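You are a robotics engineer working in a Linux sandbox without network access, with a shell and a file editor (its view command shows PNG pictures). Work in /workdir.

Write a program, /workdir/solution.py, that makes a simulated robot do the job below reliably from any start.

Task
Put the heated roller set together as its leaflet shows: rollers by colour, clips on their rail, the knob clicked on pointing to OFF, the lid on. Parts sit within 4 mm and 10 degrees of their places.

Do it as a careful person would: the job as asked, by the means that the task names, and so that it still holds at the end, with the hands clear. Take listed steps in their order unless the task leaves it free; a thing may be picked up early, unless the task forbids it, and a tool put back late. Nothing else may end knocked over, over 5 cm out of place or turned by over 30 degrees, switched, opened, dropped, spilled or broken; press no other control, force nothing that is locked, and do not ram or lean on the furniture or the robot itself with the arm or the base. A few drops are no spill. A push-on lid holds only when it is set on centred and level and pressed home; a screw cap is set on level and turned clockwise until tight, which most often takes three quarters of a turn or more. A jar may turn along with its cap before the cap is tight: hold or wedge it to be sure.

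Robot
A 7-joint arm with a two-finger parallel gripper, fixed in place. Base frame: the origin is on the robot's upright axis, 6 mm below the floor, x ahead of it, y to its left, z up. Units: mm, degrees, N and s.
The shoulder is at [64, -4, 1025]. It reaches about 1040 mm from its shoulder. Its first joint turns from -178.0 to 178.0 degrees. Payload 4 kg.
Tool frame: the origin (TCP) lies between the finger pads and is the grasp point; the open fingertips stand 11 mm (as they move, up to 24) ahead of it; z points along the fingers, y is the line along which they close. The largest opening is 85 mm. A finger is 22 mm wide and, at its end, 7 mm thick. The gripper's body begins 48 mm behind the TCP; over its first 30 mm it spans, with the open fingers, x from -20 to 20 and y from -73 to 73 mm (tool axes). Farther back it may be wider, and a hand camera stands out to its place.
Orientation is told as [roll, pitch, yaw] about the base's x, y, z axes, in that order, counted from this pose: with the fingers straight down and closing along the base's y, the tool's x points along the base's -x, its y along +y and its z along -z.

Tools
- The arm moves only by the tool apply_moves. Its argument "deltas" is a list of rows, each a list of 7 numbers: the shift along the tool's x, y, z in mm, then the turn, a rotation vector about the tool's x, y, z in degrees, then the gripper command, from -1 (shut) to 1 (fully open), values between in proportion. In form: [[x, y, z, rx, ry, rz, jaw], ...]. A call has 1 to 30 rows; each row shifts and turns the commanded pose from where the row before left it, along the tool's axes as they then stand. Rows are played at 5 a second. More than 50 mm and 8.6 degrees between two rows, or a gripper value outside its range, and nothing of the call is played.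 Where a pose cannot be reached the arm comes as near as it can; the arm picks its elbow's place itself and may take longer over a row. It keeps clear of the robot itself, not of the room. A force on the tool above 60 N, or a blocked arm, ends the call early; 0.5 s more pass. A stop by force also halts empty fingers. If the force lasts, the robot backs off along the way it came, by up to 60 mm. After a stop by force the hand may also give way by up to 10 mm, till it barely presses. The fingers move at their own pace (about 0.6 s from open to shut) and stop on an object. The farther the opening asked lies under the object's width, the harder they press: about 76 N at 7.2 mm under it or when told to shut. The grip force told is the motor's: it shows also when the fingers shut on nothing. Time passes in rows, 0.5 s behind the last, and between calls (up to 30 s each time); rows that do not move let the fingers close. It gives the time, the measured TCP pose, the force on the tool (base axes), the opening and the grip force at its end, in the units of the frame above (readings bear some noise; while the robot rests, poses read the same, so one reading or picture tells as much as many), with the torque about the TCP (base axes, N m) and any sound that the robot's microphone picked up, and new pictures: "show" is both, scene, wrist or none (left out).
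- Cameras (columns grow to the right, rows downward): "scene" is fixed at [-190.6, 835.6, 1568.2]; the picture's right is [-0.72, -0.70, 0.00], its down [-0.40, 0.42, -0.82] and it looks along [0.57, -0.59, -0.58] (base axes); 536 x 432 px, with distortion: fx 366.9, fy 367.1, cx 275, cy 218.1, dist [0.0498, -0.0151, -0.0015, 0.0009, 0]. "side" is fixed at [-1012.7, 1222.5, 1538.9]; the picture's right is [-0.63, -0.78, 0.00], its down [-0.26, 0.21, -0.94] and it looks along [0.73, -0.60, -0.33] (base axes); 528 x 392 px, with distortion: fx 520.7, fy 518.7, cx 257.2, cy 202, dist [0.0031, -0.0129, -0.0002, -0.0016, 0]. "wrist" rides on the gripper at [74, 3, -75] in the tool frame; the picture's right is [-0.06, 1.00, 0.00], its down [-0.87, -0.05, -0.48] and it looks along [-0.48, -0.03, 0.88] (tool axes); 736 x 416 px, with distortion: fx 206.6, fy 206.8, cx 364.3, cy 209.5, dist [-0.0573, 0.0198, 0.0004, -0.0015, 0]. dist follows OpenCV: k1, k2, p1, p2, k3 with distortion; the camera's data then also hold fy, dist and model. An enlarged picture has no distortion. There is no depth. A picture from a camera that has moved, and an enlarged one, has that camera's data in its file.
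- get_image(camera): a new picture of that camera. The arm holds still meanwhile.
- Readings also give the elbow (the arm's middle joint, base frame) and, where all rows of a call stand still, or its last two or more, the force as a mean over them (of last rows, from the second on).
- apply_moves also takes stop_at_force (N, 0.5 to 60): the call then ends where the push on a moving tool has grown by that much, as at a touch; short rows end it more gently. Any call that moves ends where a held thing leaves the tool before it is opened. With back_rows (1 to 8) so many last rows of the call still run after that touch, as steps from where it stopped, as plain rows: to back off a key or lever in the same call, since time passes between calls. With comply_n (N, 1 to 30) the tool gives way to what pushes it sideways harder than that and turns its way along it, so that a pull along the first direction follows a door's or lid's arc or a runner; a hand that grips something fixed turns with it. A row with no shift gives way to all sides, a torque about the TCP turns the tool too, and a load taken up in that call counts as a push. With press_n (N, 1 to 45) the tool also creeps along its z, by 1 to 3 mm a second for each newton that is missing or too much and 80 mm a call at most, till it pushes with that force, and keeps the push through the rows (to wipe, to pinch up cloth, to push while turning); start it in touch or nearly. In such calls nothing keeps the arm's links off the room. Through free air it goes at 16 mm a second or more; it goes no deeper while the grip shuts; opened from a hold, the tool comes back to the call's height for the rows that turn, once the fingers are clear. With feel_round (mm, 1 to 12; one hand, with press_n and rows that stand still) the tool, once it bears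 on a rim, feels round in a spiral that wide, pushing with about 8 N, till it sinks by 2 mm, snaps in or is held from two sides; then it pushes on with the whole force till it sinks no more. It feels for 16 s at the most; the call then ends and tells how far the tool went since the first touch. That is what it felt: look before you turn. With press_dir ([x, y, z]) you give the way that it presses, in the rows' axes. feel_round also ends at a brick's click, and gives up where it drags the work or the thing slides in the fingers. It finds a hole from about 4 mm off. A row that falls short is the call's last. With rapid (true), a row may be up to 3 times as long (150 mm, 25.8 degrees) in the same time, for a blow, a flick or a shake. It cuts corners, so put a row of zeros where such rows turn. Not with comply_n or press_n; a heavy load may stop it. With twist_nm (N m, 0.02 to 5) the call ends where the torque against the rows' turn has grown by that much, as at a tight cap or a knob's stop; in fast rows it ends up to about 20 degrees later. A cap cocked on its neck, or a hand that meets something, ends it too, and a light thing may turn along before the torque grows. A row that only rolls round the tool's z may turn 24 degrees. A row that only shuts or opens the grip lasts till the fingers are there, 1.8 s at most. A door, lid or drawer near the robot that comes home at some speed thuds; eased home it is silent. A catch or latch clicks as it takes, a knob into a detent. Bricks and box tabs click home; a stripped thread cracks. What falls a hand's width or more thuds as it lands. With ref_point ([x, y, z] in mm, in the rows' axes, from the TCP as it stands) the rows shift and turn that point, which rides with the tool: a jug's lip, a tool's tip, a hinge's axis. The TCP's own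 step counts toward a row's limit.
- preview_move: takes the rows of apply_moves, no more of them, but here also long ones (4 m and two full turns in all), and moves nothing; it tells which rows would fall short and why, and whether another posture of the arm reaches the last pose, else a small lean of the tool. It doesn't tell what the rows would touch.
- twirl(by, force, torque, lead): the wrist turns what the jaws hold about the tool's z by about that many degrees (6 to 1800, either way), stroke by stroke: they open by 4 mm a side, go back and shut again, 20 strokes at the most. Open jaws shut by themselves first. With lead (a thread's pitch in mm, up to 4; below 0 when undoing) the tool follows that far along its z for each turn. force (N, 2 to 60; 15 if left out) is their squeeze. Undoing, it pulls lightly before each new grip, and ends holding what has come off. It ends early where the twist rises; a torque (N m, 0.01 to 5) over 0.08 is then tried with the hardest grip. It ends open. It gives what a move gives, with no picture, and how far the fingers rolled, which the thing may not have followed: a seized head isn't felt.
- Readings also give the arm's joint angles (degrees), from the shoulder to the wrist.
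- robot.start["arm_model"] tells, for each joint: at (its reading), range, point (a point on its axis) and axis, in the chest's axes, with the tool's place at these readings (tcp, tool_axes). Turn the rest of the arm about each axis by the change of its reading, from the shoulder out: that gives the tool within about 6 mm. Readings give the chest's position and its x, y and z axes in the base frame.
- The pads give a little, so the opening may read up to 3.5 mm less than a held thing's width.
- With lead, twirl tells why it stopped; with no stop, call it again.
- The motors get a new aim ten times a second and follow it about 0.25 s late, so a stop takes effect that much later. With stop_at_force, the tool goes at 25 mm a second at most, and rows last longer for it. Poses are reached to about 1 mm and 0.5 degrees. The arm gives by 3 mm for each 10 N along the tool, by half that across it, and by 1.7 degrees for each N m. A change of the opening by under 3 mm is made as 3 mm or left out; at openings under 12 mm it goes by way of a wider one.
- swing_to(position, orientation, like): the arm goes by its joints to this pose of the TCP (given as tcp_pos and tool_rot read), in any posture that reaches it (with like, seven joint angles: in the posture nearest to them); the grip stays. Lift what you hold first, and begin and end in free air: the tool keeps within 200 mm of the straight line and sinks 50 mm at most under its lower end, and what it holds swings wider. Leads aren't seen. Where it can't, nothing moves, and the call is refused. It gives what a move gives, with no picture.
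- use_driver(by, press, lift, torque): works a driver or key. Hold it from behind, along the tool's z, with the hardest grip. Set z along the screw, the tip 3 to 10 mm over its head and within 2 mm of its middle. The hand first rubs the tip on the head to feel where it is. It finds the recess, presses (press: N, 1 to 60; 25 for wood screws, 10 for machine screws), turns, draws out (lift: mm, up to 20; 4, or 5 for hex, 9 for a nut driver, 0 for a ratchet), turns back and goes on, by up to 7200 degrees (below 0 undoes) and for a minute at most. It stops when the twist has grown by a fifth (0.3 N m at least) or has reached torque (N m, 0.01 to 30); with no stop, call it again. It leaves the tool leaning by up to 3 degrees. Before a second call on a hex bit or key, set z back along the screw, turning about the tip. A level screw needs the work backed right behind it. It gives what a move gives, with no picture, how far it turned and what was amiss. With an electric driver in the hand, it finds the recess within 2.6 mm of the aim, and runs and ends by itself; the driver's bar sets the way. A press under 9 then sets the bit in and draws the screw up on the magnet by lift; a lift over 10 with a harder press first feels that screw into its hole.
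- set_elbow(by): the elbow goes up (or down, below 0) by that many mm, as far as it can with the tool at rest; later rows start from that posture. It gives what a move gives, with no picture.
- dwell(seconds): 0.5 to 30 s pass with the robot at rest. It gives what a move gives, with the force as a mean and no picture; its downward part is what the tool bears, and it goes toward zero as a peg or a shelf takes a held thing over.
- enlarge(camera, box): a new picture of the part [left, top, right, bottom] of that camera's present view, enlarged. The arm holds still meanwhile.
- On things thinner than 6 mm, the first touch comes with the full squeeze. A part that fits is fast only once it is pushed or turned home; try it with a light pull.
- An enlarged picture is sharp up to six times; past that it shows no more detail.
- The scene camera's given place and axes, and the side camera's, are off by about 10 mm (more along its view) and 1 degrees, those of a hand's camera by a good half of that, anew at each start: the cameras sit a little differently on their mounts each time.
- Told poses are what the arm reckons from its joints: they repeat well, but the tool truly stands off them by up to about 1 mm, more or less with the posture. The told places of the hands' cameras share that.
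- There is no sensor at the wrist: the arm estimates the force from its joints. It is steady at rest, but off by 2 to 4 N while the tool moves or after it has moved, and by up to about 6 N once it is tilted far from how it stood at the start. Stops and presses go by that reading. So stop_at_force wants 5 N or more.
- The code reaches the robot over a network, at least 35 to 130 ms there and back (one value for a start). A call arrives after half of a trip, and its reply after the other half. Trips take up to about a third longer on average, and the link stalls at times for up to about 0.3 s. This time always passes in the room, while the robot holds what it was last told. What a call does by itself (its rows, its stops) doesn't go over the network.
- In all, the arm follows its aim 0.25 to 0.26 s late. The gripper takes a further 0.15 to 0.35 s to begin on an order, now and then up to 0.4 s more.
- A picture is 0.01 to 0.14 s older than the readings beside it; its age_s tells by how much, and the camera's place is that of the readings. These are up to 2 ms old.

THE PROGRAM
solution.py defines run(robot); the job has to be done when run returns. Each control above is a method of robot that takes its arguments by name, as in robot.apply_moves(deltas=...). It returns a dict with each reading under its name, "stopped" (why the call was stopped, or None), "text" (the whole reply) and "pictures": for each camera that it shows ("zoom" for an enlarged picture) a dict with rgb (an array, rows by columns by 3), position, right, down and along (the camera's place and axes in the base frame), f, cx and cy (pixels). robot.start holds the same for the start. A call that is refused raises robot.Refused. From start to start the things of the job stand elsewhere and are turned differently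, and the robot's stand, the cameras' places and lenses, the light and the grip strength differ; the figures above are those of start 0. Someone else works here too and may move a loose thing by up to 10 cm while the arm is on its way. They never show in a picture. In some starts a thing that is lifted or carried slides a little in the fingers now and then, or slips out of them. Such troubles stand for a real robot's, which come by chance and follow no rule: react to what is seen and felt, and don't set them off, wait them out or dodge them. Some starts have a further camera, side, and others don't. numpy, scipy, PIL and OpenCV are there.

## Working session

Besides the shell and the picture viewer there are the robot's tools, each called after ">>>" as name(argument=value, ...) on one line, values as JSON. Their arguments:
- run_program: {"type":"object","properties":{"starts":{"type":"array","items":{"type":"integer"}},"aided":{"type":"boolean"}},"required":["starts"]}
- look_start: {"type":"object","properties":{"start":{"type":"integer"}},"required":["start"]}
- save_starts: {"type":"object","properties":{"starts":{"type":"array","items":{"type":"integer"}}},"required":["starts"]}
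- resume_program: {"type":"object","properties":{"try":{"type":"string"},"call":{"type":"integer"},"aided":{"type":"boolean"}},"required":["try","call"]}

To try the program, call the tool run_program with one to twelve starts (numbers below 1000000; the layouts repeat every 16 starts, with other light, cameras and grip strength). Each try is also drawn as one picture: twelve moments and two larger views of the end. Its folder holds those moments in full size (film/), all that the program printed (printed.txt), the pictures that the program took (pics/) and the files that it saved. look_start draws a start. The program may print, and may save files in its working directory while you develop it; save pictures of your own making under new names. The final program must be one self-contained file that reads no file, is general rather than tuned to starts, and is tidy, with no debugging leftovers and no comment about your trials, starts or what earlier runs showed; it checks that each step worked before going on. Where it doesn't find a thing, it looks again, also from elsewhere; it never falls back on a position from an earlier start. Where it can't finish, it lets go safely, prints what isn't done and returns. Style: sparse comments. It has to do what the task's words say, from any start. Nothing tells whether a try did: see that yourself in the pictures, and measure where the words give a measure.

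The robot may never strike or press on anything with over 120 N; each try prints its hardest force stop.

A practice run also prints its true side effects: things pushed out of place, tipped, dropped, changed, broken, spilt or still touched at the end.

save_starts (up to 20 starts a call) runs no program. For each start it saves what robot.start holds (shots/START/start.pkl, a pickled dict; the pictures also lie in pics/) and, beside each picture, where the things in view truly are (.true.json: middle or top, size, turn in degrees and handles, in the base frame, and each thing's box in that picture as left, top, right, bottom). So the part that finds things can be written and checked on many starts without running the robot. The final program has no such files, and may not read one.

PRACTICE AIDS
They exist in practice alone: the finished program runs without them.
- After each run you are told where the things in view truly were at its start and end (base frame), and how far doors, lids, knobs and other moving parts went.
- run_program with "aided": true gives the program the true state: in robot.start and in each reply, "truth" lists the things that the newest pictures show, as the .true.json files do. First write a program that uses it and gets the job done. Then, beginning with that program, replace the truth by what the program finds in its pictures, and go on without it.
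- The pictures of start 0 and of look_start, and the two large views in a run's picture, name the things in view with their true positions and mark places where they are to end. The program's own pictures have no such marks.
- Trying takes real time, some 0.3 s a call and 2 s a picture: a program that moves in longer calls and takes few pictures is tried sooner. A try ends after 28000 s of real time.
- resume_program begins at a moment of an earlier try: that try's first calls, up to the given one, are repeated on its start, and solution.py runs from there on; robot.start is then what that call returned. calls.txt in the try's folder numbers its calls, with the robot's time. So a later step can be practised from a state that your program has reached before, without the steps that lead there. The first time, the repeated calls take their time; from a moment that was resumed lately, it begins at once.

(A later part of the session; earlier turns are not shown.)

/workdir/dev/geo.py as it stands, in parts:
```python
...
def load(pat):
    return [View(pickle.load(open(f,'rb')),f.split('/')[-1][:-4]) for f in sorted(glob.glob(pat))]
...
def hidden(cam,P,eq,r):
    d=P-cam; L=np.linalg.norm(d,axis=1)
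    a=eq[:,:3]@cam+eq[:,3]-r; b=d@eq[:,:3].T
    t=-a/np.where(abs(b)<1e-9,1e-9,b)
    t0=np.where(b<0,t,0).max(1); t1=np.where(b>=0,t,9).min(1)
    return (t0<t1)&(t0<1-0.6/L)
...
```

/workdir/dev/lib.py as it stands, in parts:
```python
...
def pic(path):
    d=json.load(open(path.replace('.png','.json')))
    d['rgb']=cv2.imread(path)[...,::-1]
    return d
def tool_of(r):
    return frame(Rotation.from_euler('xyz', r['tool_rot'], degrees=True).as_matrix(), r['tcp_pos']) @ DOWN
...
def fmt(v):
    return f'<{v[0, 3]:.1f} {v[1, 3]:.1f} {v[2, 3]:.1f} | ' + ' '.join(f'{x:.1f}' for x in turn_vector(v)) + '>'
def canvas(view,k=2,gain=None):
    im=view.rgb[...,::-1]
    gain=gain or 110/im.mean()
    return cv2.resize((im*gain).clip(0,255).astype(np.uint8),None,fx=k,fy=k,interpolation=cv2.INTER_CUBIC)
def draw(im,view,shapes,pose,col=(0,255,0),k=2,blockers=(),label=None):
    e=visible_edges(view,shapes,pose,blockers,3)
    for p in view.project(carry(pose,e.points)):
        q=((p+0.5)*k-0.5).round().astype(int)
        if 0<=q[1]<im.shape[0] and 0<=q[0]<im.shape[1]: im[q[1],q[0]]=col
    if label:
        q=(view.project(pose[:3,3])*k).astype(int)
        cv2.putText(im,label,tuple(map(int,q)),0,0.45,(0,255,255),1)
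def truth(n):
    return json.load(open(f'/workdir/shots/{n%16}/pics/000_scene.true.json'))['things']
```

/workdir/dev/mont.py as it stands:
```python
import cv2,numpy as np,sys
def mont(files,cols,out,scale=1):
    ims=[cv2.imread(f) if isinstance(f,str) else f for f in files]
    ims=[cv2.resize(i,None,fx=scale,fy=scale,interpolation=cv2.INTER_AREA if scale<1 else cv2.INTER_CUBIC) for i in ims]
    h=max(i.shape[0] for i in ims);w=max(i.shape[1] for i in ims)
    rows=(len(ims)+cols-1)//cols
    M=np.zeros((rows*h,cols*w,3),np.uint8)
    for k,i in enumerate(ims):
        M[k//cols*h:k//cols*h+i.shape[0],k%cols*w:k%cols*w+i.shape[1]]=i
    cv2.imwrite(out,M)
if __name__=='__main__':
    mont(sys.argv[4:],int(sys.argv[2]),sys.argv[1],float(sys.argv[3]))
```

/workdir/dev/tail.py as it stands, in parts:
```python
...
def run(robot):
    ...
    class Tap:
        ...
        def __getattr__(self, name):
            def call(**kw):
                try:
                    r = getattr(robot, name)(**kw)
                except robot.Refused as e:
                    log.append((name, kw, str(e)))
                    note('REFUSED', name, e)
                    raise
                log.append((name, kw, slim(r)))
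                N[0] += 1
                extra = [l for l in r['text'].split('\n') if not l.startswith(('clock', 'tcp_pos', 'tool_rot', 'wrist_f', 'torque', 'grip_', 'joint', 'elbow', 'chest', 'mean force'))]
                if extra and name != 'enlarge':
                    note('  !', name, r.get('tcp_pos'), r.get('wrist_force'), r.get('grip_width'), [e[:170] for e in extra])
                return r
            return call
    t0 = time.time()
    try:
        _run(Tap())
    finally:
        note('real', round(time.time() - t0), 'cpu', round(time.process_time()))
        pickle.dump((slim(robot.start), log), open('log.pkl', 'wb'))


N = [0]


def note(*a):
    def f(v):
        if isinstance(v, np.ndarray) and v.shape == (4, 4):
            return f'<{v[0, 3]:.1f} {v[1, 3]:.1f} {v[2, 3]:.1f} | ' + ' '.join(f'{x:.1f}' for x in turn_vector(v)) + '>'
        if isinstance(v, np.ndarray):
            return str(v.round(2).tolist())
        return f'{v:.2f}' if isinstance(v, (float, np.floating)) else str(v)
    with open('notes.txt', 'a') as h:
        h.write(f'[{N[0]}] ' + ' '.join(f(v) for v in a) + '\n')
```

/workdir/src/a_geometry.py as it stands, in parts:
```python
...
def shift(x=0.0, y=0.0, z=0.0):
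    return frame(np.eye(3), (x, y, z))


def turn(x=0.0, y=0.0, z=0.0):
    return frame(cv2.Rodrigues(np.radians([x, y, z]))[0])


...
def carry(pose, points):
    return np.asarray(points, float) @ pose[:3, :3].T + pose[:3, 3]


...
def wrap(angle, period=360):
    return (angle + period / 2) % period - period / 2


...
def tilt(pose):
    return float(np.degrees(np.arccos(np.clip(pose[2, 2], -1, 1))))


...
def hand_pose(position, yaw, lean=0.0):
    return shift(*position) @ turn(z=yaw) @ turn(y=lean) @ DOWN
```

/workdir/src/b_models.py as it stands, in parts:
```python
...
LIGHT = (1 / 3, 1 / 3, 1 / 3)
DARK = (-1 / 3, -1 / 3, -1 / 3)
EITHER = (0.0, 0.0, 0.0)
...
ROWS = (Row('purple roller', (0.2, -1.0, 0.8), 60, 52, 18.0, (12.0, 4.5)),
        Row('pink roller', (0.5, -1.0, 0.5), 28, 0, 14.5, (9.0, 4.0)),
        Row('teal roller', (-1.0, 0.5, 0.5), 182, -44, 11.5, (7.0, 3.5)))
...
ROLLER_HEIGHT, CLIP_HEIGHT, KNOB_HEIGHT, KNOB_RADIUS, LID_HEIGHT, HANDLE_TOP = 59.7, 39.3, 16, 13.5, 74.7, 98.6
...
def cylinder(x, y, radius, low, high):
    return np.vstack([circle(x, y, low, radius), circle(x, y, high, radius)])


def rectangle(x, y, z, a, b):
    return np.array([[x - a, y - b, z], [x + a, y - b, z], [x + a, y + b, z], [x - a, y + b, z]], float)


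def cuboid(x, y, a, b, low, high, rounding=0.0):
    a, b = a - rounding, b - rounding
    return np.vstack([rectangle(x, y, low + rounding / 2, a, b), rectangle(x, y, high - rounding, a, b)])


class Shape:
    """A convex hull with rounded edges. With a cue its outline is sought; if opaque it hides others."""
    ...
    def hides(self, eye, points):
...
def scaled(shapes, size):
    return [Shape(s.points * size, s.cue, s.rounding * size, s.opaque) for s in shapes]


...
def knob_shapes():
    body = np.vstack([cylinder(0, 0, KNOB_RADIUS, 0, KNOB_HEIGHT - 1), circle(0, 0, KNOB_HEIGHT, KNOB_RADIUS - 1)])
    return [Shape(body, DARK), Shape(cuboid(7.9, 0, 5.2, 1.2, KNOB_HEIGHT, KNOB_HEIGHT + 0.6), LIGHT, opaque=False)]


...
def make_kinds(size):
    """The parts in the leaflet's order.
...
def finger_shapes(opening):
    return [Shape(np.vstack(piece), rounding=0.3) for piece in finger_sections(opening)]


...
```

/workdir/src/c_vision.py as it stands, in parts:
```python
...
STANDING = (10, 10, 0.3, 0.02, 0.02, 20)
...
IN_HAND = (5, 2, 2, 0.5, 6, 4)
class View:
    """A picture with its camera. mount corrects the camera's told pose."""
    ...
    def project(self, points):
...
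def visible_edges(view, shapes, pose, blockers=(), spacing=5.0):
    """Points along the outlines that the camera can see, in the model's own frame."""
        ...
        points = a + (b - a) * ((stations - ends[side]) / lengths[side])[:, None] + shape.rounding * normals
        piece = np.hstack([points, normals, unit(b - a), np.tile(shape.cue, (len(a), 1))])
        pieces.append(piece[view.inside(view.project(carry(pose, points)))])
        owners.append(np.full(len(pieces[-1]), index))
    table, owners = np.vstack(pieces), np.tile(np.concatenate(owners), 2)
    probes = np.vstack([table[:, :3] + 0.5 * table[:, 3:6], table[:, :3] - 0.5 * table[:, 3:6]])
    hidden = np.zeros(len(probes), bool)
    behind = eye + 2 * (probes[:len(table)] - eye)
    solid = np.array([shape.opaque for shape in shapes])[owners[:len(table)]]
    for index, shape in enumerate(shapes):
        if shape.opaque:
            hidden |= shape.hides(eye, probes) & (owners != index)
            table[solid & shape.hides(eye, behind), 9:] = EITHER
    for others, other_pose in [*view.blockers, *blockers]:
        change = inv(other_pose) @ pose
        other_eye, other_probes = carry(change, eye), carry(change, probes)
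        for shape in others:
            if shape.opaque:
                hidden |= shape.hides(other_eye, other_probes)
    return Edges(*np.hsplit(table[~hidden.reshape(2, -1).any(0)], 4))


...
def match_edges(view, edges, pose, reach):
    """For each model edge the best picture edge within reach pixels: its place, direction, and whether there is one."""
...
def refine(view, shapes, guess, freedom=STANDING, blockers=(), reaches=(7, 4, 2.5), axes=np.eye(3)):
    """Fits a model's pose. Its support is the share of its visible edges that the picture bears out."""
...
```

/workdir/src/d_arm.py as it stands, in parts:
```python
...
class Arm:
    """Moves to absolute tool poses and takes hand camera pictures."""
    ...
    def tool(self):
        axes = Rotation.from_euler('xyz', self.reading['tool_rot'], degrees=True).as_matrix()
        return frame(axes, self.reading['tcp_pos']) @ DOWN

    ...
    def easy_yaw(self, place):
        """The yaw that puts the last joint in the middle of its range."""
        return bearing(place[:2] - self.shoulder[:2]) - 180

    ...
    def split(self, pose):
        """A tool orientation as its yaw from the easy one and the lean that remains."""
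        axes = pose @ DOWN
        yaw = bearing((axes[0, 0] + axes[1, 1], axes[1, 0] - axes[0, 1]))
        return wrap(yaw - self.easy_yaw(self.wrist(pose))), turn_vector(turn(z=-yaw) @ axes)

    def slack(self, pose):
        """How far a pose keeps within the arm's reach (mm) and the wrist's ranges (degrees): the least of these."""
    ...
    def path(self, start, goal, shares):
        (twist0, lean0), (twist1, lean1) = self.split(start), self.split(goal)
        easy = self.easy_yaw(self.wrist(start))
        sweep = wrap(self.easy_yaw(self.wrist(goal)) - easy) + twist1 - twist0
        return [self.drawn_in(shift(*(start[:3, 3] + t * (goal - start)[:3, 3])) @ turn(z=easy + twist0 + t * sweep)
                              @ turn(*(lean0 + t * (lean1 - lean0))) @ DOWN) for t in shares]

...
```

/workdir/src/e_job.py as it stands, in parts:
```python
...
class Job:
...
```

```bash
cd /workdir && grep -v "option\|joints allow\|found" runs/007_start0/notes.txt | cut -c1-170 | awk 'NR<=45' ; echo ...; grep -v "option\|found" runs/007_start0/notes.txt | sed 's/"joints allow[^"]*",\?//' | grep -v '\[\]$' | cut -c1-230 | tail -75
```

```text
[4] first <476.7 526.4 615.6 | -0.3 -0.3 -51.7> 0.94
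[4] cal <-0.0 0.0 0.0 | -0.0 -0.3 -0.1> <468.1 495.0 656.2 | 0.0 0.0 -51.7> 234.12 [0.05]
[6] fit <504.5 489.3 644.0 | -0.1 0.2 -51.7> 0.96
[6] cal <-0.6 -0.6 -0.7 | 0.1 -0.3 0.1> <483.7 478.5 693.9 | 0.0 0.0 -51.9> 216.69 [0.11, 0.05]
[8] fit <520.7 473.3 647.4 | 0.2 0.1 -51.9> 0.94
[8] cal <-2.0 0.0 7.2 | -0.1 -0.1 0.2> <480.9 476.6 687.3 | 0.0 0.0 -51.9> 215.87 [0.19, 0.15, 0.26]
[10] fit <483.5 517.3 644.0 | 0.1 0.2 -51.9> 0.92
[10] cal <-0.2 -2.2 13.6 | 0.1 -0.2 0.1> <482.8 476.9 679.9 | 0.0 0.0 -51.9> 216.34 [0.17, 0.18, 0.36, 0.23]
[12] fit <501.3 505.2 641.5 | -0.0 0.1 -51.9> 0.93
[12] cal <-0.3 -1.0 12.8 | 0.2 -0.2 0.1> <482.7 476.8 680.7 | 0.0 0.0 -51.9> 216.39 [0.23, 0.28, 0.41, 0.2, 0.19]
[14] fit <508.1 471.8 642.6 | 0.4 0.2 -51.9> 0.98
[14] cal <-0.2 -1.2 12.8 | 0.2 -0.2 0.1> <482.7 476.8 680.9 | 0.0 0.0 -51.9> 216.34 [0.23, 0.24, 0.45, 0.19, 0.22, 0.28]
[16] seek tray <270.6 -49.9 -40.1 | -0.0 0.0 -19.1> 0.78
[18] tray <-0.3 -0.8 -0.2 | -0.0 0.0 0.0> 0.71
[21] hover <0.1 0.2 0.2 | -0.0 0.0 0.2> 0.79 z -42.18
[23] at grasp <0.3 0.1 -0.4 | -0.2 0.1 -0.0>
[24] gripped -0.51 36.50 [0.0, -0.9, 0.2] [30.0, 71.9, 4.4, 46.2, 6.3, 56.3, -61.0]
[28] in hand <-0.2 -0.3 0.3 | 0.5 0.3 0.8> 0.73 foot <0.9 0.3 -0.3 | 0.1 -0.7 -0.7>
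[28] heater <0.3 -0.4 0.2 | 0.0 -0.0 -0.0> 0.91
[29] entry <0.1 0.1 -0.1 | -0.0 -0.1 0.0>
[30] inserted True gap -0.76 <-0.4 0.6 0.7 | -0.1 0.0 0.0> [-2.3, -2.3, 6.6]
[34] CHECK purple roller <0.3 1.5 -0.7 | 1.7 0.7 -0.3> 0.63
[36] tray <-0.5 -0.6 -0.1 | -0.0 0.0 -0.0> 0.74
[39] hover <0.2 0.1 0.4 | -0.0 0.0 0.2> 0.72 z -41.90
[41] at grasp <0.5 0.4 -0.1 | 0.1 0.1 0.1>
[42] gripped -0.51 36.30 [-0.5, -1.7, -0.5] [11.3, 63.5, -15.9, 70.6, 16.7, 37.4, 8.8]
[46] in hand <-1.6 -0.0 1.8 | -0.1 1.3 -0.9> 0.62 foot <-0.2 -0.2 -2.0 | -1.1 -0.7 0.9>
[46] heater <0.2 0.5 -0.0 | 0.0 0.0 -0.1> 0.96
[47] entry <-0.3 0.2 0.7 | -0.2 -0.0 -0.1>
[48] inserted True gap -1.66 <-0.4 0.2 1.6 | -0.2 -0.1 -0.2> [-0.6, -2.3, 1.4]
[52] CHECK purple roller <-0.8 1.5 -1.6 | 1.9 1.4 1.1> 0.58
[54] tray <-0.4 -0.9 -0.1 | -0.0 0.0 -0.0> 0.72
[57] hover <0.0 -0.2 0.3 | -0.0 -0.0 0.1> 0.77 z -42.07
[59] at grasp <-0.2 0.3 0.3 | -0.1 -0.1 0.1>
[60] gripped -0.51 36.90 [-1.4, -2.2, 0.7] [23.8, 70.1, -13.8, 52.7, 14.9, 47.7, 2.2]
[64] in hand <-1.5 -0.2 2.5 | -0.3 1.5 0.1> 0.60 foot <0.4 -0.4 -2.7 | -1.2 -0.9 -0.2>
[64] heater <-0.3 0.4 -0.2 | 0.0 -0.0 -0.0> 0.95
[65] entry <0.1 0.3 -0.1 | 0.2 -0.1 0.0>
[66] inserted True gap -1.71 <-0.2 0.4 1.7 | -0.0 0.1 0.0> [-1.9, -3.0, 3.2]
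[70] CHECK purple roller <-1.2 2.0 -1.3 | 1.8 1.5 0.7> 0.57
[72] tray <-0.4 -0.8 -0.1 | -0.0 0.0 -0.0> 0.73
[75] hover <-0.1 -0.6 -0.1 | 0.0 -0.0 -0.3> 0.87 z -42.31
[77] at grasp <-0.3 -0.3 -0.3 | 0.0 -0.0 -0.1>
[78] gripped -0.51 36.40 [-0.2, -0.2, 1.5] [30.2, 61.8, 18.1, 74.2, -6.9, 45.5, -86.2]
[82] in hand <-1.6 -0.1 1.3 | -0.0 1.5 0.4> 0.63 foot <-0.2 0.1 -1.5 | 1.0 1.1 -0.4>
...
[244] in hand <-0.4 0.6 0.2 | -0.0 0.0 0.5> 0.43 foot <-0.6 0.4 -0.2 | -0.0 0.0 -0.5>
[244] heater <-0.4 -0.2 0.1 | -0.0 0.0 -0.0> 0.93
[245] entry <-0.4 0.3 -0.1 | -0.0 0.1 -0.1>
[246] inserted True gap -1.26 <-0.1 -0.0 1.3 | -0.0 -0.3 0.0> [-1.5, -2.0, 2.4]
[250] CHECK clip <-0.3 0.2 2.1 | -2.8 -1.1 0.9> 0.57
[253] tray <1.2 0.1 0.1 | 0.0 -0.0 -0.8> 0.52
[256] hover <-0.1 -0.8 0.5 | -0.0 0.0 -0.9> 0.76 z -41.97
[258] at grasp <-0.0 0.3 0.4 | 0.1 -0.1 0.1>
[259] gripped -0.35 39.20 [-0.3, -0.4, 2.0] [28.1, 54.7, -7.4, 93.0, 10.9, 33.1, -17.1]
[263] in hand <0.6 0.3 0.2 | 0.0 -0.8 -0.2> 0.49 foot <-0.3 0.1 -0.2 | 0.8 -0.0 0.2>
[263] heater <0.1 0.3 -0.1 | 0.0 0.0 0.0> 0.96
[264] entry <0.1 -0.2 0.4 | -0.2 0.0 0.2>
[265] inserted True gap -0.05 <0.4 -0.4 0.1 | -0.3 0.1 0.2> [-1.4, -2.1, 5.0]
[269] CHECK clip <-1.0 -0.6 -0.5 | -0.6 0.0 -0.5> 0.70
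[272] tray <1.2 -0.1 0.1 | 0.0 -0.0 -0.9> 0.53
[275] hover <-0.0 -0.1 1.2 | 0.0 -0.0 -0.3> 0.78 z -41.05
[277] at grasp <-0.8 -0.1 -0.0 | -0.0 0.2 0.0>
[278] gripped -0.35 38.80 [-2.6, -1.2, 0.4] [23.8, 55.0, -7.0, 91.6, 10.4, 33.8, -17.7]
[282] in hand <0.5 -0.7 -0.4 | 0.0 -0.8 -0.1> 0.45 foot <0.7 0.2 0.4 | 0.8 -0.0 0.1>
[282] heater <0.3 -0.2 -0.2 | 0.0 -0.0 -0.0> 0.91
[283] entry <-0.2 0.3 0.3 | 0.1 -0.1 0.1>
[284] inserted True gap -0.41 <0.0 -0.3 0.4 | 0.1 0.0 0.1> [-2.1, -1.2, 2.2]
[288] CHECK clip <0.3 -0.1 -0.8 | -0.5 -0.1 0.0> 0.69
[291] tray <0.1 -1.1 0.2 | -0.0 -0.0 -0.1> 0.49
[294] hover <-0.0 -0.1 -0.1 | 0.0 0.0 0.2> 0.69 z -42.34
[296] at grasp <0.7 0.3 0.2 | -0.0 0.1 0.1>
[297] gripped -0.35 38.30 [-0.4, -3.0, -0.3] [20.2, 53.8, -6.3, 95.5, 9.8, 31.2, -17.4]
[301] in hand <0.6 0.9 -0.1 | 0.0 -0.6 0.3> 0.42 foot <-0.8 -0.1 0.1 | 0.6 -0.0 -0.3>
[301] heater <0.0 0.2 0.0 | -0.0 -0.0 0.0> 0.89
[302] entry <-0.4 -0.0 0.3 | -0.2 -0.1 0.2>
[303] inserted True gap -0.18 <0.2 0.1 0.2 | 0.2 -0.1 -0.3> [-1.2, -2.3, 4.6]
[307] CHECK clip <-1.4 -0.6 -1.6 | -0.4 0.2 0.3> 0.71
[310] tray <1.0 -0.3 0.0 | 0.0 -0.0 -0.8> 0.48
[313] hover <-0.3 -0.1 1.5 | 0.0 -0.0 -0.2> 0.76 z -40.49
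[315] at grasp <0.6 0.1 -0.7 | -0.1 0.0 -0.0>
[316] gripped -0.35 38.40 [-1.4, -1.2, 0.1] [23.1, 58.5, -7.9, 81.5, 10.5, 40.7, -16.7]
[320] in hand <0.1 0.5 -0.1 | -0.0 -0.5 -0.0> 0.44 foot <-0.5 0.4 0.1 | 0.5 0.0 0.0>
[320] heater <-0.1 -0.1 0.0 | -0.0 -0.0 0.0> 0.92
[321] entry <0.3 0.4 0.3 | 0.1 -0.0 0.1>
[322] inserted True gap -0.51 <-0.1 0.6 0.5 | 0.1 -0.0 0.1> [-1.6, -2.5, 4.6]
[326] CHECK clip <-0.2 -0.1 -1.2 | -0.4 -0.0 -0.0> 0.78
[329] tray <1.3 -0.1 0.1 | 0.0 -0.0 -0.9> 0.52
[332] hover <0.1 -0.0 -0.1 | 0.0 -0.0 0.6> 0.84 z -42.49
[334] at grasp <-0.4 -0.2 0.2 | 0.2 -0.1 0.0>
[335] gripped 0.15 39.40 [0.2, -1.8, 1.0] [25.5, 60.4, -10.0, 77.3, 12.8, 43.3, -12.7]
[339] in hand <-0.1 0.3 -0.1 | -0.0 -0.6 -0.4> 0.41 foot <-0.3 0.7 0.1 | 0.6 0.0 0.4>
[339] heater <0.0 -0.1 0.1 | -0.0 -0.0 0.0> 0.94
[340] entry <-0.4 0.3 0.4 | -0.2 -0.1 0.2>
[341] inserted True gap -0.43 <0.2 0.6 0.4 | -0.0 -0.1 0.1> [-1.3, -2.2, 4.5]
[345] CHECK clip <0.1 0.0 -1.1 | -0.5 -0.3 -0.8> 0.66
[348] tray <-0.3 -1.1 -0.0 | 0.0 -0.0 0.0> 0.57
[351] hover <0.7 0.2 1.4 | 0.0 0.0 0.1> 0.77 z -40.71
[353] at grasp <0.1 0.1 -0.4 | -0.0 0.0 0.0>
[354] gripped 0.42 74.20 [-0.3, -0.8, 4.2] [25.3, 58.1, 11.4, 89.2, -17.2, 34.4, -70.9]
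[358] in hand <-0.1 0.0 0.8 | 0.0 1.4 2.5> 0.89 foot <0.6 -0.0 -0.8 | 0.0 -1.4 -2.5>
[358] heater <-0.0 0.4 -0.1 | 0.0 0.0 -0.0> 0.85
[359] entry <-0.2 0.3 0.3 | -0.0 -0.0 -0.0>
[360] inserted True gap 2.04 <-0.1 0.5 -2.0 | -0.0 0.1 -0.0> [-4.3, -2.4, 7.6]
[361]   ! apply_moves [456.8, 379.9, 706.2] [-11.5, -8.6, 35.8] 23.10 ['heard: snap']
[361] pressed True gap 1.14 <0.1 0.4 -1.1 | 0.1 -0.0 -0.0> [-11.5, -8.6, 35.8]
[365] CHECK knob <1.3 0.9 1.3 | 6.5 -3.9 -1.0> 0.14
[368] lid <-260.4 11.1 -40.2 | 0.0 -0.0 163.4> 0.98
[371] hover <-0.9 -0.0 0.7 | -0.0 -0.0 -0.1> 0.95 z -46.03
[373] at grasp <-0.4 -0.0 0.7 | 0.2 -0.0 -0.1>
[374] gripped 0.94 71.30 [0.0, -2.4, 0.8] [48.9, 75.8, -37.7, 44.7, 23.3, 51.5, 43.8]
[378] in hand <0.4 -0.2 0.1 | -0.1 0.0 -0.1> 0.88 foot <0.4 -0.0 0.1 | -0.1 -0.0 0.0>
[378] heater <-1.7 9.2 -0.0 | 0.0 -0.0 4.1> 0.48
[380] seek heater <-2.0 11.2 0.0 | -0.0 0.0 4.2> 0.81
[382] in hand <-0.4 0.0 -0.4 | -0.1 -0.1 0.1> 0.92 foot <-0.7 -0.1 0.2 | -0.0 0.1 -0.1>
[382] heater <0.4 0.6 -0.0 | 0.0 -0.0 0.0> 0.82
[383] entry <-0.4 -0.1 0.4 | -0.0 0.1 0.1>
[384] inserted True gap 0.55 <0.2 0.2 -0.5 | -0.1 0.0 0.1> [1.2, -3.0, 6.4]
[385] pressed True gap 0.35 <-0.2 0.6 -0.4 | -0.3 0.2 0.0> [-4.0, -9.7, 25.6]
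[389] CHECK lid <0.2 -0.3 0.4 | 0.2 -0.1 -0.1> 0.74
[390] real 713 cpu 47
```

View /workdir/runs/007_start0/film.png

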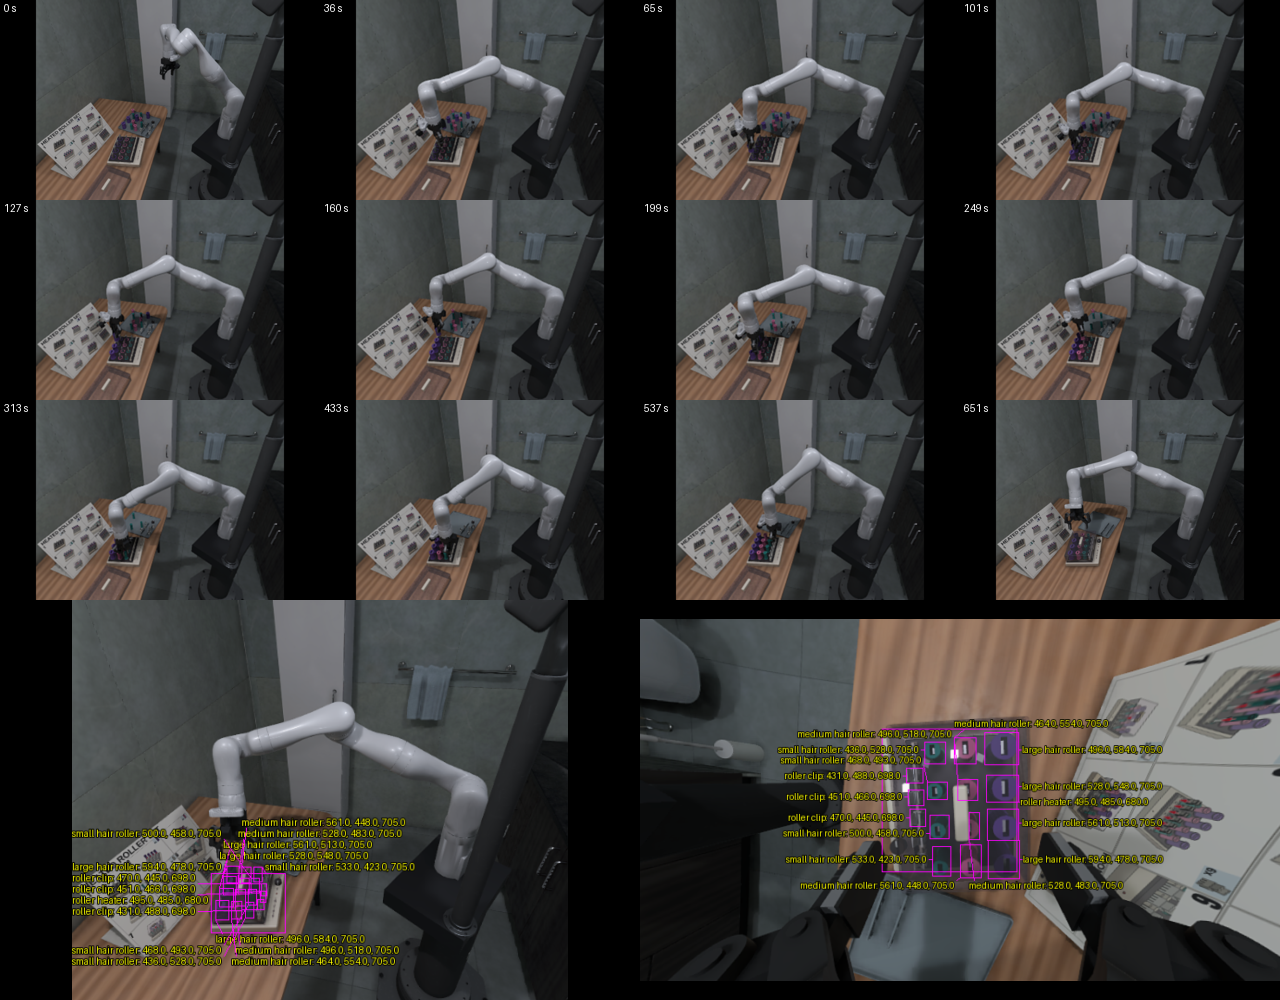

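```bash
cd /workdir && python3 - <<'E'
import pickle
st,log=pickle.load(open('runs/007_start0/log.pkl','rb'))
last=None
for i,(n,k,r) in enumerate(log,1):
    for t in r.get('truth') or []:
        if 'heater' in t['name'] and (t['centre'],t['yaw'])!=last: last=(t['centre'],t['yaw']); print(i,last)
for i in list(range(359,366))+list(range(383,389)):
    n,k,r=log[i-1]; print(i,n,len(k.get('deltas',[])),r.get('tcp_pos'),r.get('tool_rot'),r.get('wrist_force'),r.get('grip_width'),r.get('clock'))
print(log[360][2]['text'][-200:], list(log[360][2]))
E
ls runs/007_start0/pics | tail -16 | grep png | tr '\n' ' '; f=($(ls runs/007_start0/pics/*zoom.png)); n=${#f[@]}; python3 dev/mont.py /tmp/m.png 2 0.9 ${f[n-8]} ${f[n-7]} ${f[n-2]} ${f[n-1]} ${f[n-12]} ${f[n-11]}
```

```text
1 ([483.0, 476.0, 680.0], -52.0)
48 ([484.0, 476.0, 680.0], -52.0)
66 ([484.0, 477.0, 680.0], -52.0)
84 ([485.0, 477.0, 680.0], -51.0)
192 ([485.0, 477.0, 680.0], -52.0)
228 ([485.0, 477.0, 680.0], -51.0)
246 ([485.0, 477.0, 680.0], -52.0)
285 ([485.0, 478.0, 680.0], -52.0)
360 ([486.0, 477.0, 680.0], -51.0)
364 ([495.0, 485.0, 680.0], -47.0)
359 apply_moves 5 [457.1, 379.6, 719.7] [0.0, -1.4, -49.0] [0.8, -0.4, 1.0] 23.1 594.4
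360 apply_moves 5 [457.0, 379.8, 707.1] [0.0, -1.3, -49.0] [-4.3, -2.4, 7.6] 23.1 596.1
361 apply_moves 11 [456.8, 379.9, 706.2] [-0.1, -1.4, -49.0] [-11.5, -8.6, 35.8] 23.1 598.9
362 apply_moves 3 [456.8, 379.8, 706.2] [-0.1, -1.2, -49.0] [-2.3, -0.8, 0.7] 27.2 601.4
363 apply_moves 5 [457.6, 378.9, 716.3] [0.0, -1.2, -49.0] [0.2, -1.7, -0.9] 27.2 603.0
364 apply_moves 5 [457.5, 379.5, 726.7] [0.0, -1.2, -49.0] [-1.5, -1.0, 0.3] 85.2 604.6
365 enlarge 0 None None None None None
383 apply_moves 6 [510.4, 491.6, 778.8] [-0.2, 22.2, -47.5] [-1.1, -1.6, -1.3] 15.1 639.2
384 apply_moves 4 [510.4, 492.1, 766.8] [-0.1, 22.1, -47.4] [1.2, -3.0, 6.4] 15.1 640.6
385 apply_moves 11 [510.9, 492.1, 766.6] [0.1, 22.3, -47.3] [-4.0, -9.7, 25.6] 15.1 643.5
386 apply_moves 3 [510.9, 491.9, 766.7] [0.1, 22.3, -47.3] [-1.0, -1.6, 0.5] 17.7 646.2
387 apply_moves 6 [509.2, 492.5, 784.1] [0.1, 22.3, -47.3] [-0.4, -2.4, -0.1] 17.7 648.0
388 apply_moves 5 [509.6, 492.6, 793.8] [-0.1, 21.8, -47.1] [-1.4, -1.6, -0.4] 85.2 649.7
166.0, 1229.0]
joints allow a turn about the tool's z of: [300.0, -130.0]
chest position: [-0.8, -0.7, 1024.7]
chest axes: [[1.0, 0.0, 0.0007], [0.0, 1.0, 0.0006], [-0.0007, -0.0006, 1.0]]
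heard: snap ['stopped', 'text', 'clock', 'tcp_pos', 'tool_rot', 'wrist_force', 'torque', 'grip_width', 'grip_force', 'joint angles', 'elbow', "joints allow a turn about the tool's z of", 'chest position', 'chest axes', 'heard', 'truth', 'pictures']
403_zoom.png 411_zoom.png 414_zoom.png 417_zoom.png 424_zoom.png 427_zoom.png 429_zoom.png 436_zoom.png 
```

View /tmp/m.png

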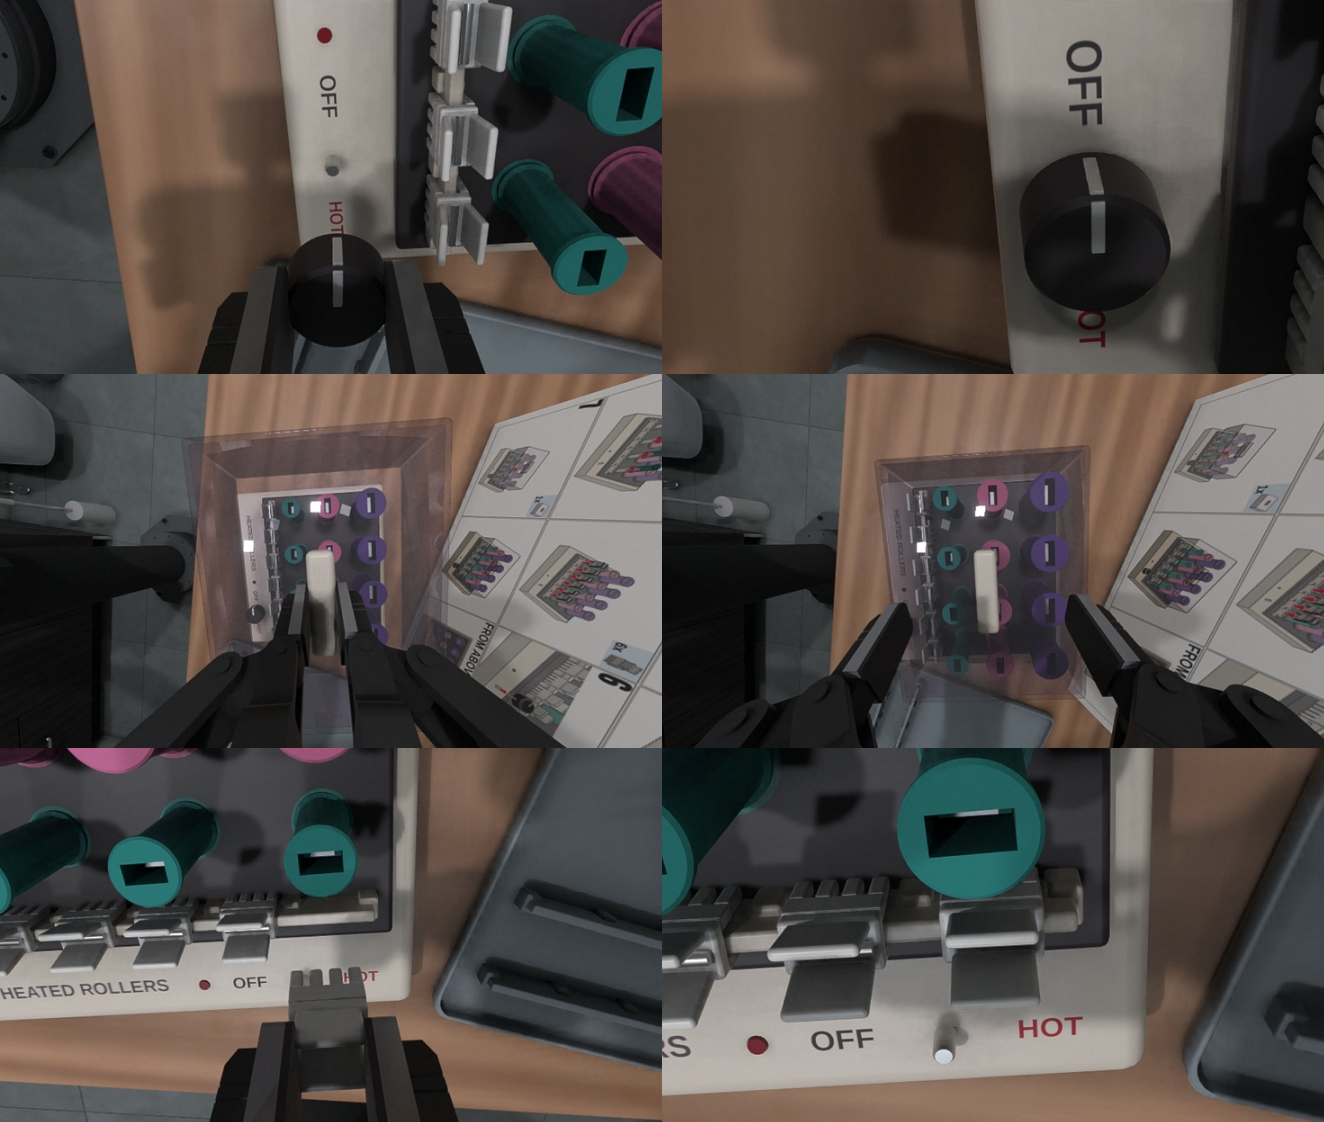

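```bash
cd /workdir
python3 - <<'E'
s=open('/workdir/dev/tail.py').read()
s=s.replace("'elbow', 'chest', 'mean force'))]","'elbow', 'chest', 'mean force'))]")
s=s.replace('''    t0 = time.time()
''','''    t0 = time.time()
    fits = []
    globals()['_refine'] = refine

    def spy(view, shapes, guess, freedom=STANDING, *a, **k):
        import sys
        fit = _refine(view, shapes, guess, freedom, *a, **k)
        who = sys._getframe(1).f_code.co_name
        if who not in ('locate', 'find_rings', '<genexpr>', '<listcomp>'):
            fits.append((N[0], who, len(shapes), shapes[0].extent, guess, fit.pose, fit.support))
        return fit
    globals()['refine'] = spy
    init = Job.__init__
    jobs = []

    def keep(self, robot):
        jobs.append(self)
        init(self, robot)
    Job.__init__ = keep
''')
s=s.replace('''        pickle.dump((slim''','''        pickle.dump((jobs[0].arm.mount, jobs[0].heater, jobs[0].size), open('cal.pkl', 'wb'))
        pickle.dump(fits, open('fits.pkl', 'wb'))
        pickle.dump((slim''')
open('/workdir/dev/tail.py','w').write(s)
s=open('/workdir/dev/lib.py').read()
s+='''
def view_at(run,call,mount=None):
    if mount is None: mount=pickle.load(open(f'{run}/cal.pkl','rb'))[0]
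    start,log=pickle.load(open(f'{run}/log.pkl','rb'))
    last=start;k=0
    for n,kw,r in [l for l in log if isinstance(l[2],dict)][:call]:
        last={**last,**r}; k+=n=='enlarge'
    fs=sorted(glob.glob(f'{run}/pics/*_zoom.png'),key=lambda f:int(os.path.basename(f).split('_')[0]))
    v=View(pic(fs[k-1]),mount,[(finger_shapes(last['grip_width']),tool_of(last))]); v.tool=tool_of(last); v.file=fs[k-1]; v.reading=last
    return v
'''
open('/workdir/dev/lib.py','w').write(s)
E
cat > /tmp/t.py <<'E'
exec(open('/workdir/dev/lib.py').read())
mount=shift(-0.2,-1.2,12.8)@turn(.2,-.2,.1); s=216.34/252
K=make_kinds(s); ims=[]
for call,k,name in ((64,K[0],'large'),(190,K[2],'small')):
    v=view_at('runs/007_start0',call,mount)
    t=min([t for t in v.reading['truth'] if name in t['name']],key=lambda t:norm(t['centre']-v.tool[:3,3]))
    g=shift(*t['centre'])@shift(z=-30*s)@turn(z=t['yaw'])
    f=refine(v,k.shapes,g,IN_HAND,(),(12,7,4,2.5),v.tool[:3,:3]); print(t,fmt(f.pose),f.support)
    im=canvas(v,3); draw(im,v,k.shapes,f.pose,k=3); c=(v.project(carry(f.pose,(0,0,35*s)))*3).astype(int)
    ims.append(im[max(c[1]-380,0):c[1]+380,c[0]-330:c[0]+330])
mont(ims,2,'/tmp/m.png')
E
python3 /tmp/t.py
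```

```text
{'name': 'large hair roller', 'centre': [552.0, 500.0, 768.0], 'size': [31.0, 31.0, 51.0], 'yaw': 129.0, 'tilt': 0, 'foot_top_z': [742.0, 794.0]} <551.9 500.6 741.2 | 0.5 -1.8 128.2> 0.5877862595419847
{'name': 'small hair roller', 'centre': [459.0, 487.0, 769.0], 'size': [20.0, 20.0, 51.0], 'yaw': 128.0, 'tilt': 1, 'foot_top_z': [743.0, 795.0]} <457.5 487.5 742.8 | -0.7 0.5 128.0> 0.838150289017341
```

View /tmp/m.png

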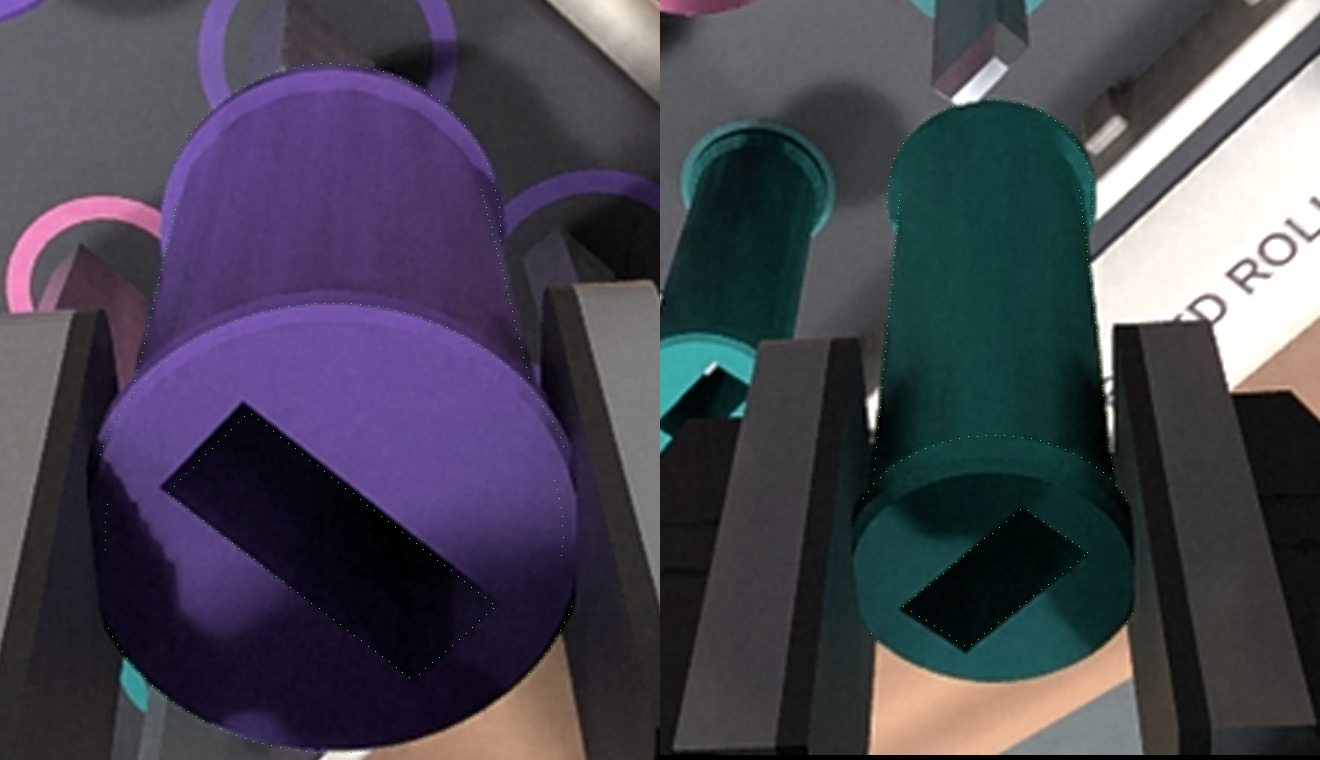

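```bash
cd /workdir && python3 - <<'E'
s=open('src/c_vision.py').read()
s=s.replace('''    solid = np.array([shape.opaque for shape in shapes])[owners[:len(table)]]
''','''    inner = np.zeros(len(table), bool)
''')
s=s.replace('''            table[solid & shape.hides(eye, behind), 9:] = EITHER
''','''            inner |= shape.hides(eye, behind)
    # In front of the thing itself an edge may be lighter or darker, and it shows no change of hue.
    inner &= np.array([shape.opaque for shape in shapes])[owners[:len(table)]]
    hidden[:len(table)] |= inner & (np.ptp(table[:, 9:], axis=1) > 0.5)
    table[inner, 9:] = EITHER
''')
open('src/c_vision.py','w').write(s)
s=open('src/b_models.py').read()
s=s.replace('''    return [Shape(body, DARK), Shape(cuboid(7.9, 0, 5.2, 1.2, KNOB_HEIGHT, KNOB_HEIGHT + 0.6), LIGHT, opaque=False)]''',
'''    return [Shape(body, DARK), Shape(cuboid(7.9, 0, 5.2, 1.2, KNOB_HEIGHT, KNOB_HEIGHT + 0.6), LIGHT, opaque=False)]''')
open('src/b_models.py','w').write(s)
E
cat > /tmp/t.py <<'E'
exec(open('/workdir/dev/lib.py').read())
import re
mount=shift(-0.2,-1.2,12.8)@turn(.2,-.2,.1); s=216.34/252
calls=[int(m) for m in re.findall(r'\[(\d+)\] in hand',open('runs/007_start0/notes.txt').read())][:12]
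V=[view_at('runs/007_start0',c,mount) for c in calls]
def shapes(row,dr,top,w,ds,fl):
    radius=row.radius+dr
    return [Shape(cylinder(0, 0, radius, top - fl, top), row.cue),Shape(cylinder(0, 0, radius, 0, fl), row.cue),
            Shape(cylinder(0, 0, row.radius - w, 3, top - 3), row.cue),Shape(rectangle(0, 0, top, row.slot[0]+ds, row.slot[1]+ds), DARK, opaque=False)]
for p in ((-.1,59.7,1.45,-.1,3.5),(0,60,1.45,0,3.5),(0,60,1.2,0,3),(0,60,1.2,0,4),(0,60,1.5,0,4),(0,60,1.35,-.05,3),(-.05,60,1.35,-.05,3),(0,59.7,1.35,0,3)):
    out=[]
    for i,v in enumerate(V):
        name=['large','medium','small'][i//4]
        t=min([t for t in v.reading['truth'] if name in t['name']],key=lambda t:norm(t['centre']-v.tool[:3,3]))
        g=shift(*t['centre'])@shift(-.3,.8,.8-30*s)@turn(z=t['yaw'])
        sh=scaled(shapes(ROWS[i//4],*p),s)
        f=refine(v,sh,g,IN_HAND,(),(12,7,4,2.5),v.tool[:3,:3])
        e=visible_edges(v,sh,f.pose); tg,o,fo=match_edges(v,e,f.pose,2.5); r=((v.project(carry(f.pose,e.points))-tg)*o).sum(1)[fo]
        out.append((f.support,np.mean(abs(r)),(f.pose-g)[2,3],tilt(f.pose)))
    out=np.array(out); print(p,out.mean(0).round(3),out[:,2].round(1))
E
python3 /tmp/t.py
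```

```text
(-0.1, 59.7, 1.45, -0.1, 3.5) [ 0.811  0.588 -0.487  0.554] [-0.5 -0.4 -0.6 -0.2 -0.8 -0.  -0.3 -0.4 -0.5 -0.8 -0.7 -0.6]
(0, 60, 1.45, 0, 3.5) [ 0.765  0.608 -0.883  0.529] [-1.3 -1.2 -1.4 -1.1 -0.7 -0.8 -0.8 -1.2 -1.1 -0.9 -0.3  0.1]
(0, 60, 1.2, 0, 3) [ 0.827  0.487 -1.485  0.709] [-1.3 -1.1 -1.4 -1.1 -1.9 -0.9 -1.3 -1.5 -1.6 -1.9 -1.9 -2. ]
(0, 60, 1.2, 0, 4) [ 0.847  0.459 -1.49   0.727] [-1.3 -1.1 -1.3 -1.1 -1.9 -0.9 -1.3 -1.5 -1.6 -2.  -1.9 -2. ]
(0, 60, 1.5, 0, 4) [ 0.762  0.617 -1.134  0.666] [-1.3 -1.2 -1.4 -1.1 -0.8 -0.8 -0.9 -1.3 -1.  -0.8 -1.6 -1.3]
(0, 60, 1.35, -0.05, 3) [ 0.807  0.586 -1.149  0.55 ] [-1.2 -1.  -1.3 -0.9 -1.5 -0.7 -0.9 -1.2 -1.1 -1.3 -1.4 -1.1]
(-0.05, 60, 1.35, -0.05, 3) [ 0.818  0.566 -1.041  0.557] [-1.  -0.9 -1.1 -0.8 -1.4 -0.6 -0.8 -1.  -1.  -1.3 -1.3 -1.3]
(0, 59.7, 1.35, 0, 3) [ 0.818  0.533 -0.902  0.67 ] [-1.  -0.9 -1.1 -0.7 -1.2 -0.5 -0.7 -1.  -1.  -1.1 -1.2 -0.5]
```

```bash
cd /workdir && cat > /tmp/t.py <<'E'
exec(open('/workdir/dev/lib.py').read())
class R: pass
for n in range(16):
    r=R(); r.start=pickle.load(open(f'shots/{n}/start.pkl','rb')); a=Arm(r)
    T=truth(n); h=T[0]
    print(n,[(t['centre'],round(wrap(t['yaw']-h['yaw'],180)),t['tilt'],[round(a.slack(hand_pose(np.add(t['centre'],(0,0,z)),a.easy_yaw(np.array(t['centre']))))) for z in (35,140)]) for t in T[13:]][-2:])
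print(r.start['arm_model']['range'],a.links,a.hand)
E
python3 /tmp/t.py
```

```text
0 [([517.0, 244.0, 662.0], -19, 0, [74, 62]), ([515.0, 205.0, 661.0], -23, 0, [77, 64])]
1 [([368.0, 214.0, 700.0], -18, 0, [46, 65]), ([412.0, 185.0, 700.0], -23, 0, [68, 69])]
2 [([334.0, 224.0, 679.0], 0, 0, [24, 39]), ([351.0, 169.0, 677.0], 4, 0, [7, 22])]
3 [([416.0, 228.0, 703.0], -13, 0, [83, 66]), ([452.0, 194.0, 703.0], -4, 0, [81, 65])]
4 [([489.0, 270.0, 747.0], -16, 0, [66, 51]), ([524.0, 250.0, 747.0], -8, 0, [63, 49])]
5 [([467.0, 181.0, 712.0], 5, 0, [78, 63]), ([503.0, 154.0, 712.0], -3, 0, [75, 60])]
6 [([409.0, 304.0, 762.0], -4, 0, [69, 53]), ([436.0, 262.0, 760.0], 8, 0, [70, 54])]
7 [([352.0, 216.0, 700.0], 8, 0, [34, 54]), ([382.0, 189.0, 700.0], 8, 0, [44, 64])]
8 [([208.0, 329.0, 737.0], -4, 0, [35, 65]), ([248.0, 301.0, 737.0], 13, 0, [29, 60])]
9 [([350.0, 338.0, 763.0], 9, 0, [71, 54]), ([383.0, 297.0, 765.0], 4, 0, [71, 55])]
10 [([364.0, 315.0, 690.0], -8, 0, [82, 67]), ([419.0, 294.0, 690.0], 5, 0, [79, 64])]
11 [([250.0, 268.0, 708.0], 5, 0, [0, 24]), ([306.0, 249.0, 708.0], 13, 0, [21, 44])]
12 [([339.0, 415.0, 672.0], -4, 0, [76, 63]), ([378.0, 356.0, 672.0], -31, 0, [79, 65])]
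13 [([288.0, 297.0, 697.0], 8, 0, [45, 64]), ([339.0, 261.0, 695.0], 0, 0, [52, 70])]
14 [([400.0, 139.0, 691.0], 8, 0, [38, 55]), ([445.0, 143.0, 691.0], 7, 0, [81, 69])]
15 [([452.0, 212.0, 716.0], 6, 0, [78, 62]), ([471.0, 172.0, 716.0], -13, 0, [78, 62])]
[[-175.0, 175.0], [-126.0, 126.0], [-175.0, 175.0], [2.0, 145.0], [-175.0, 175.0], [-117.0, 117.0], [-175.0, 175.0]] (np.float64(420.8437596068166), np.float64(314.4406303262987)) 309.5006462028795
```

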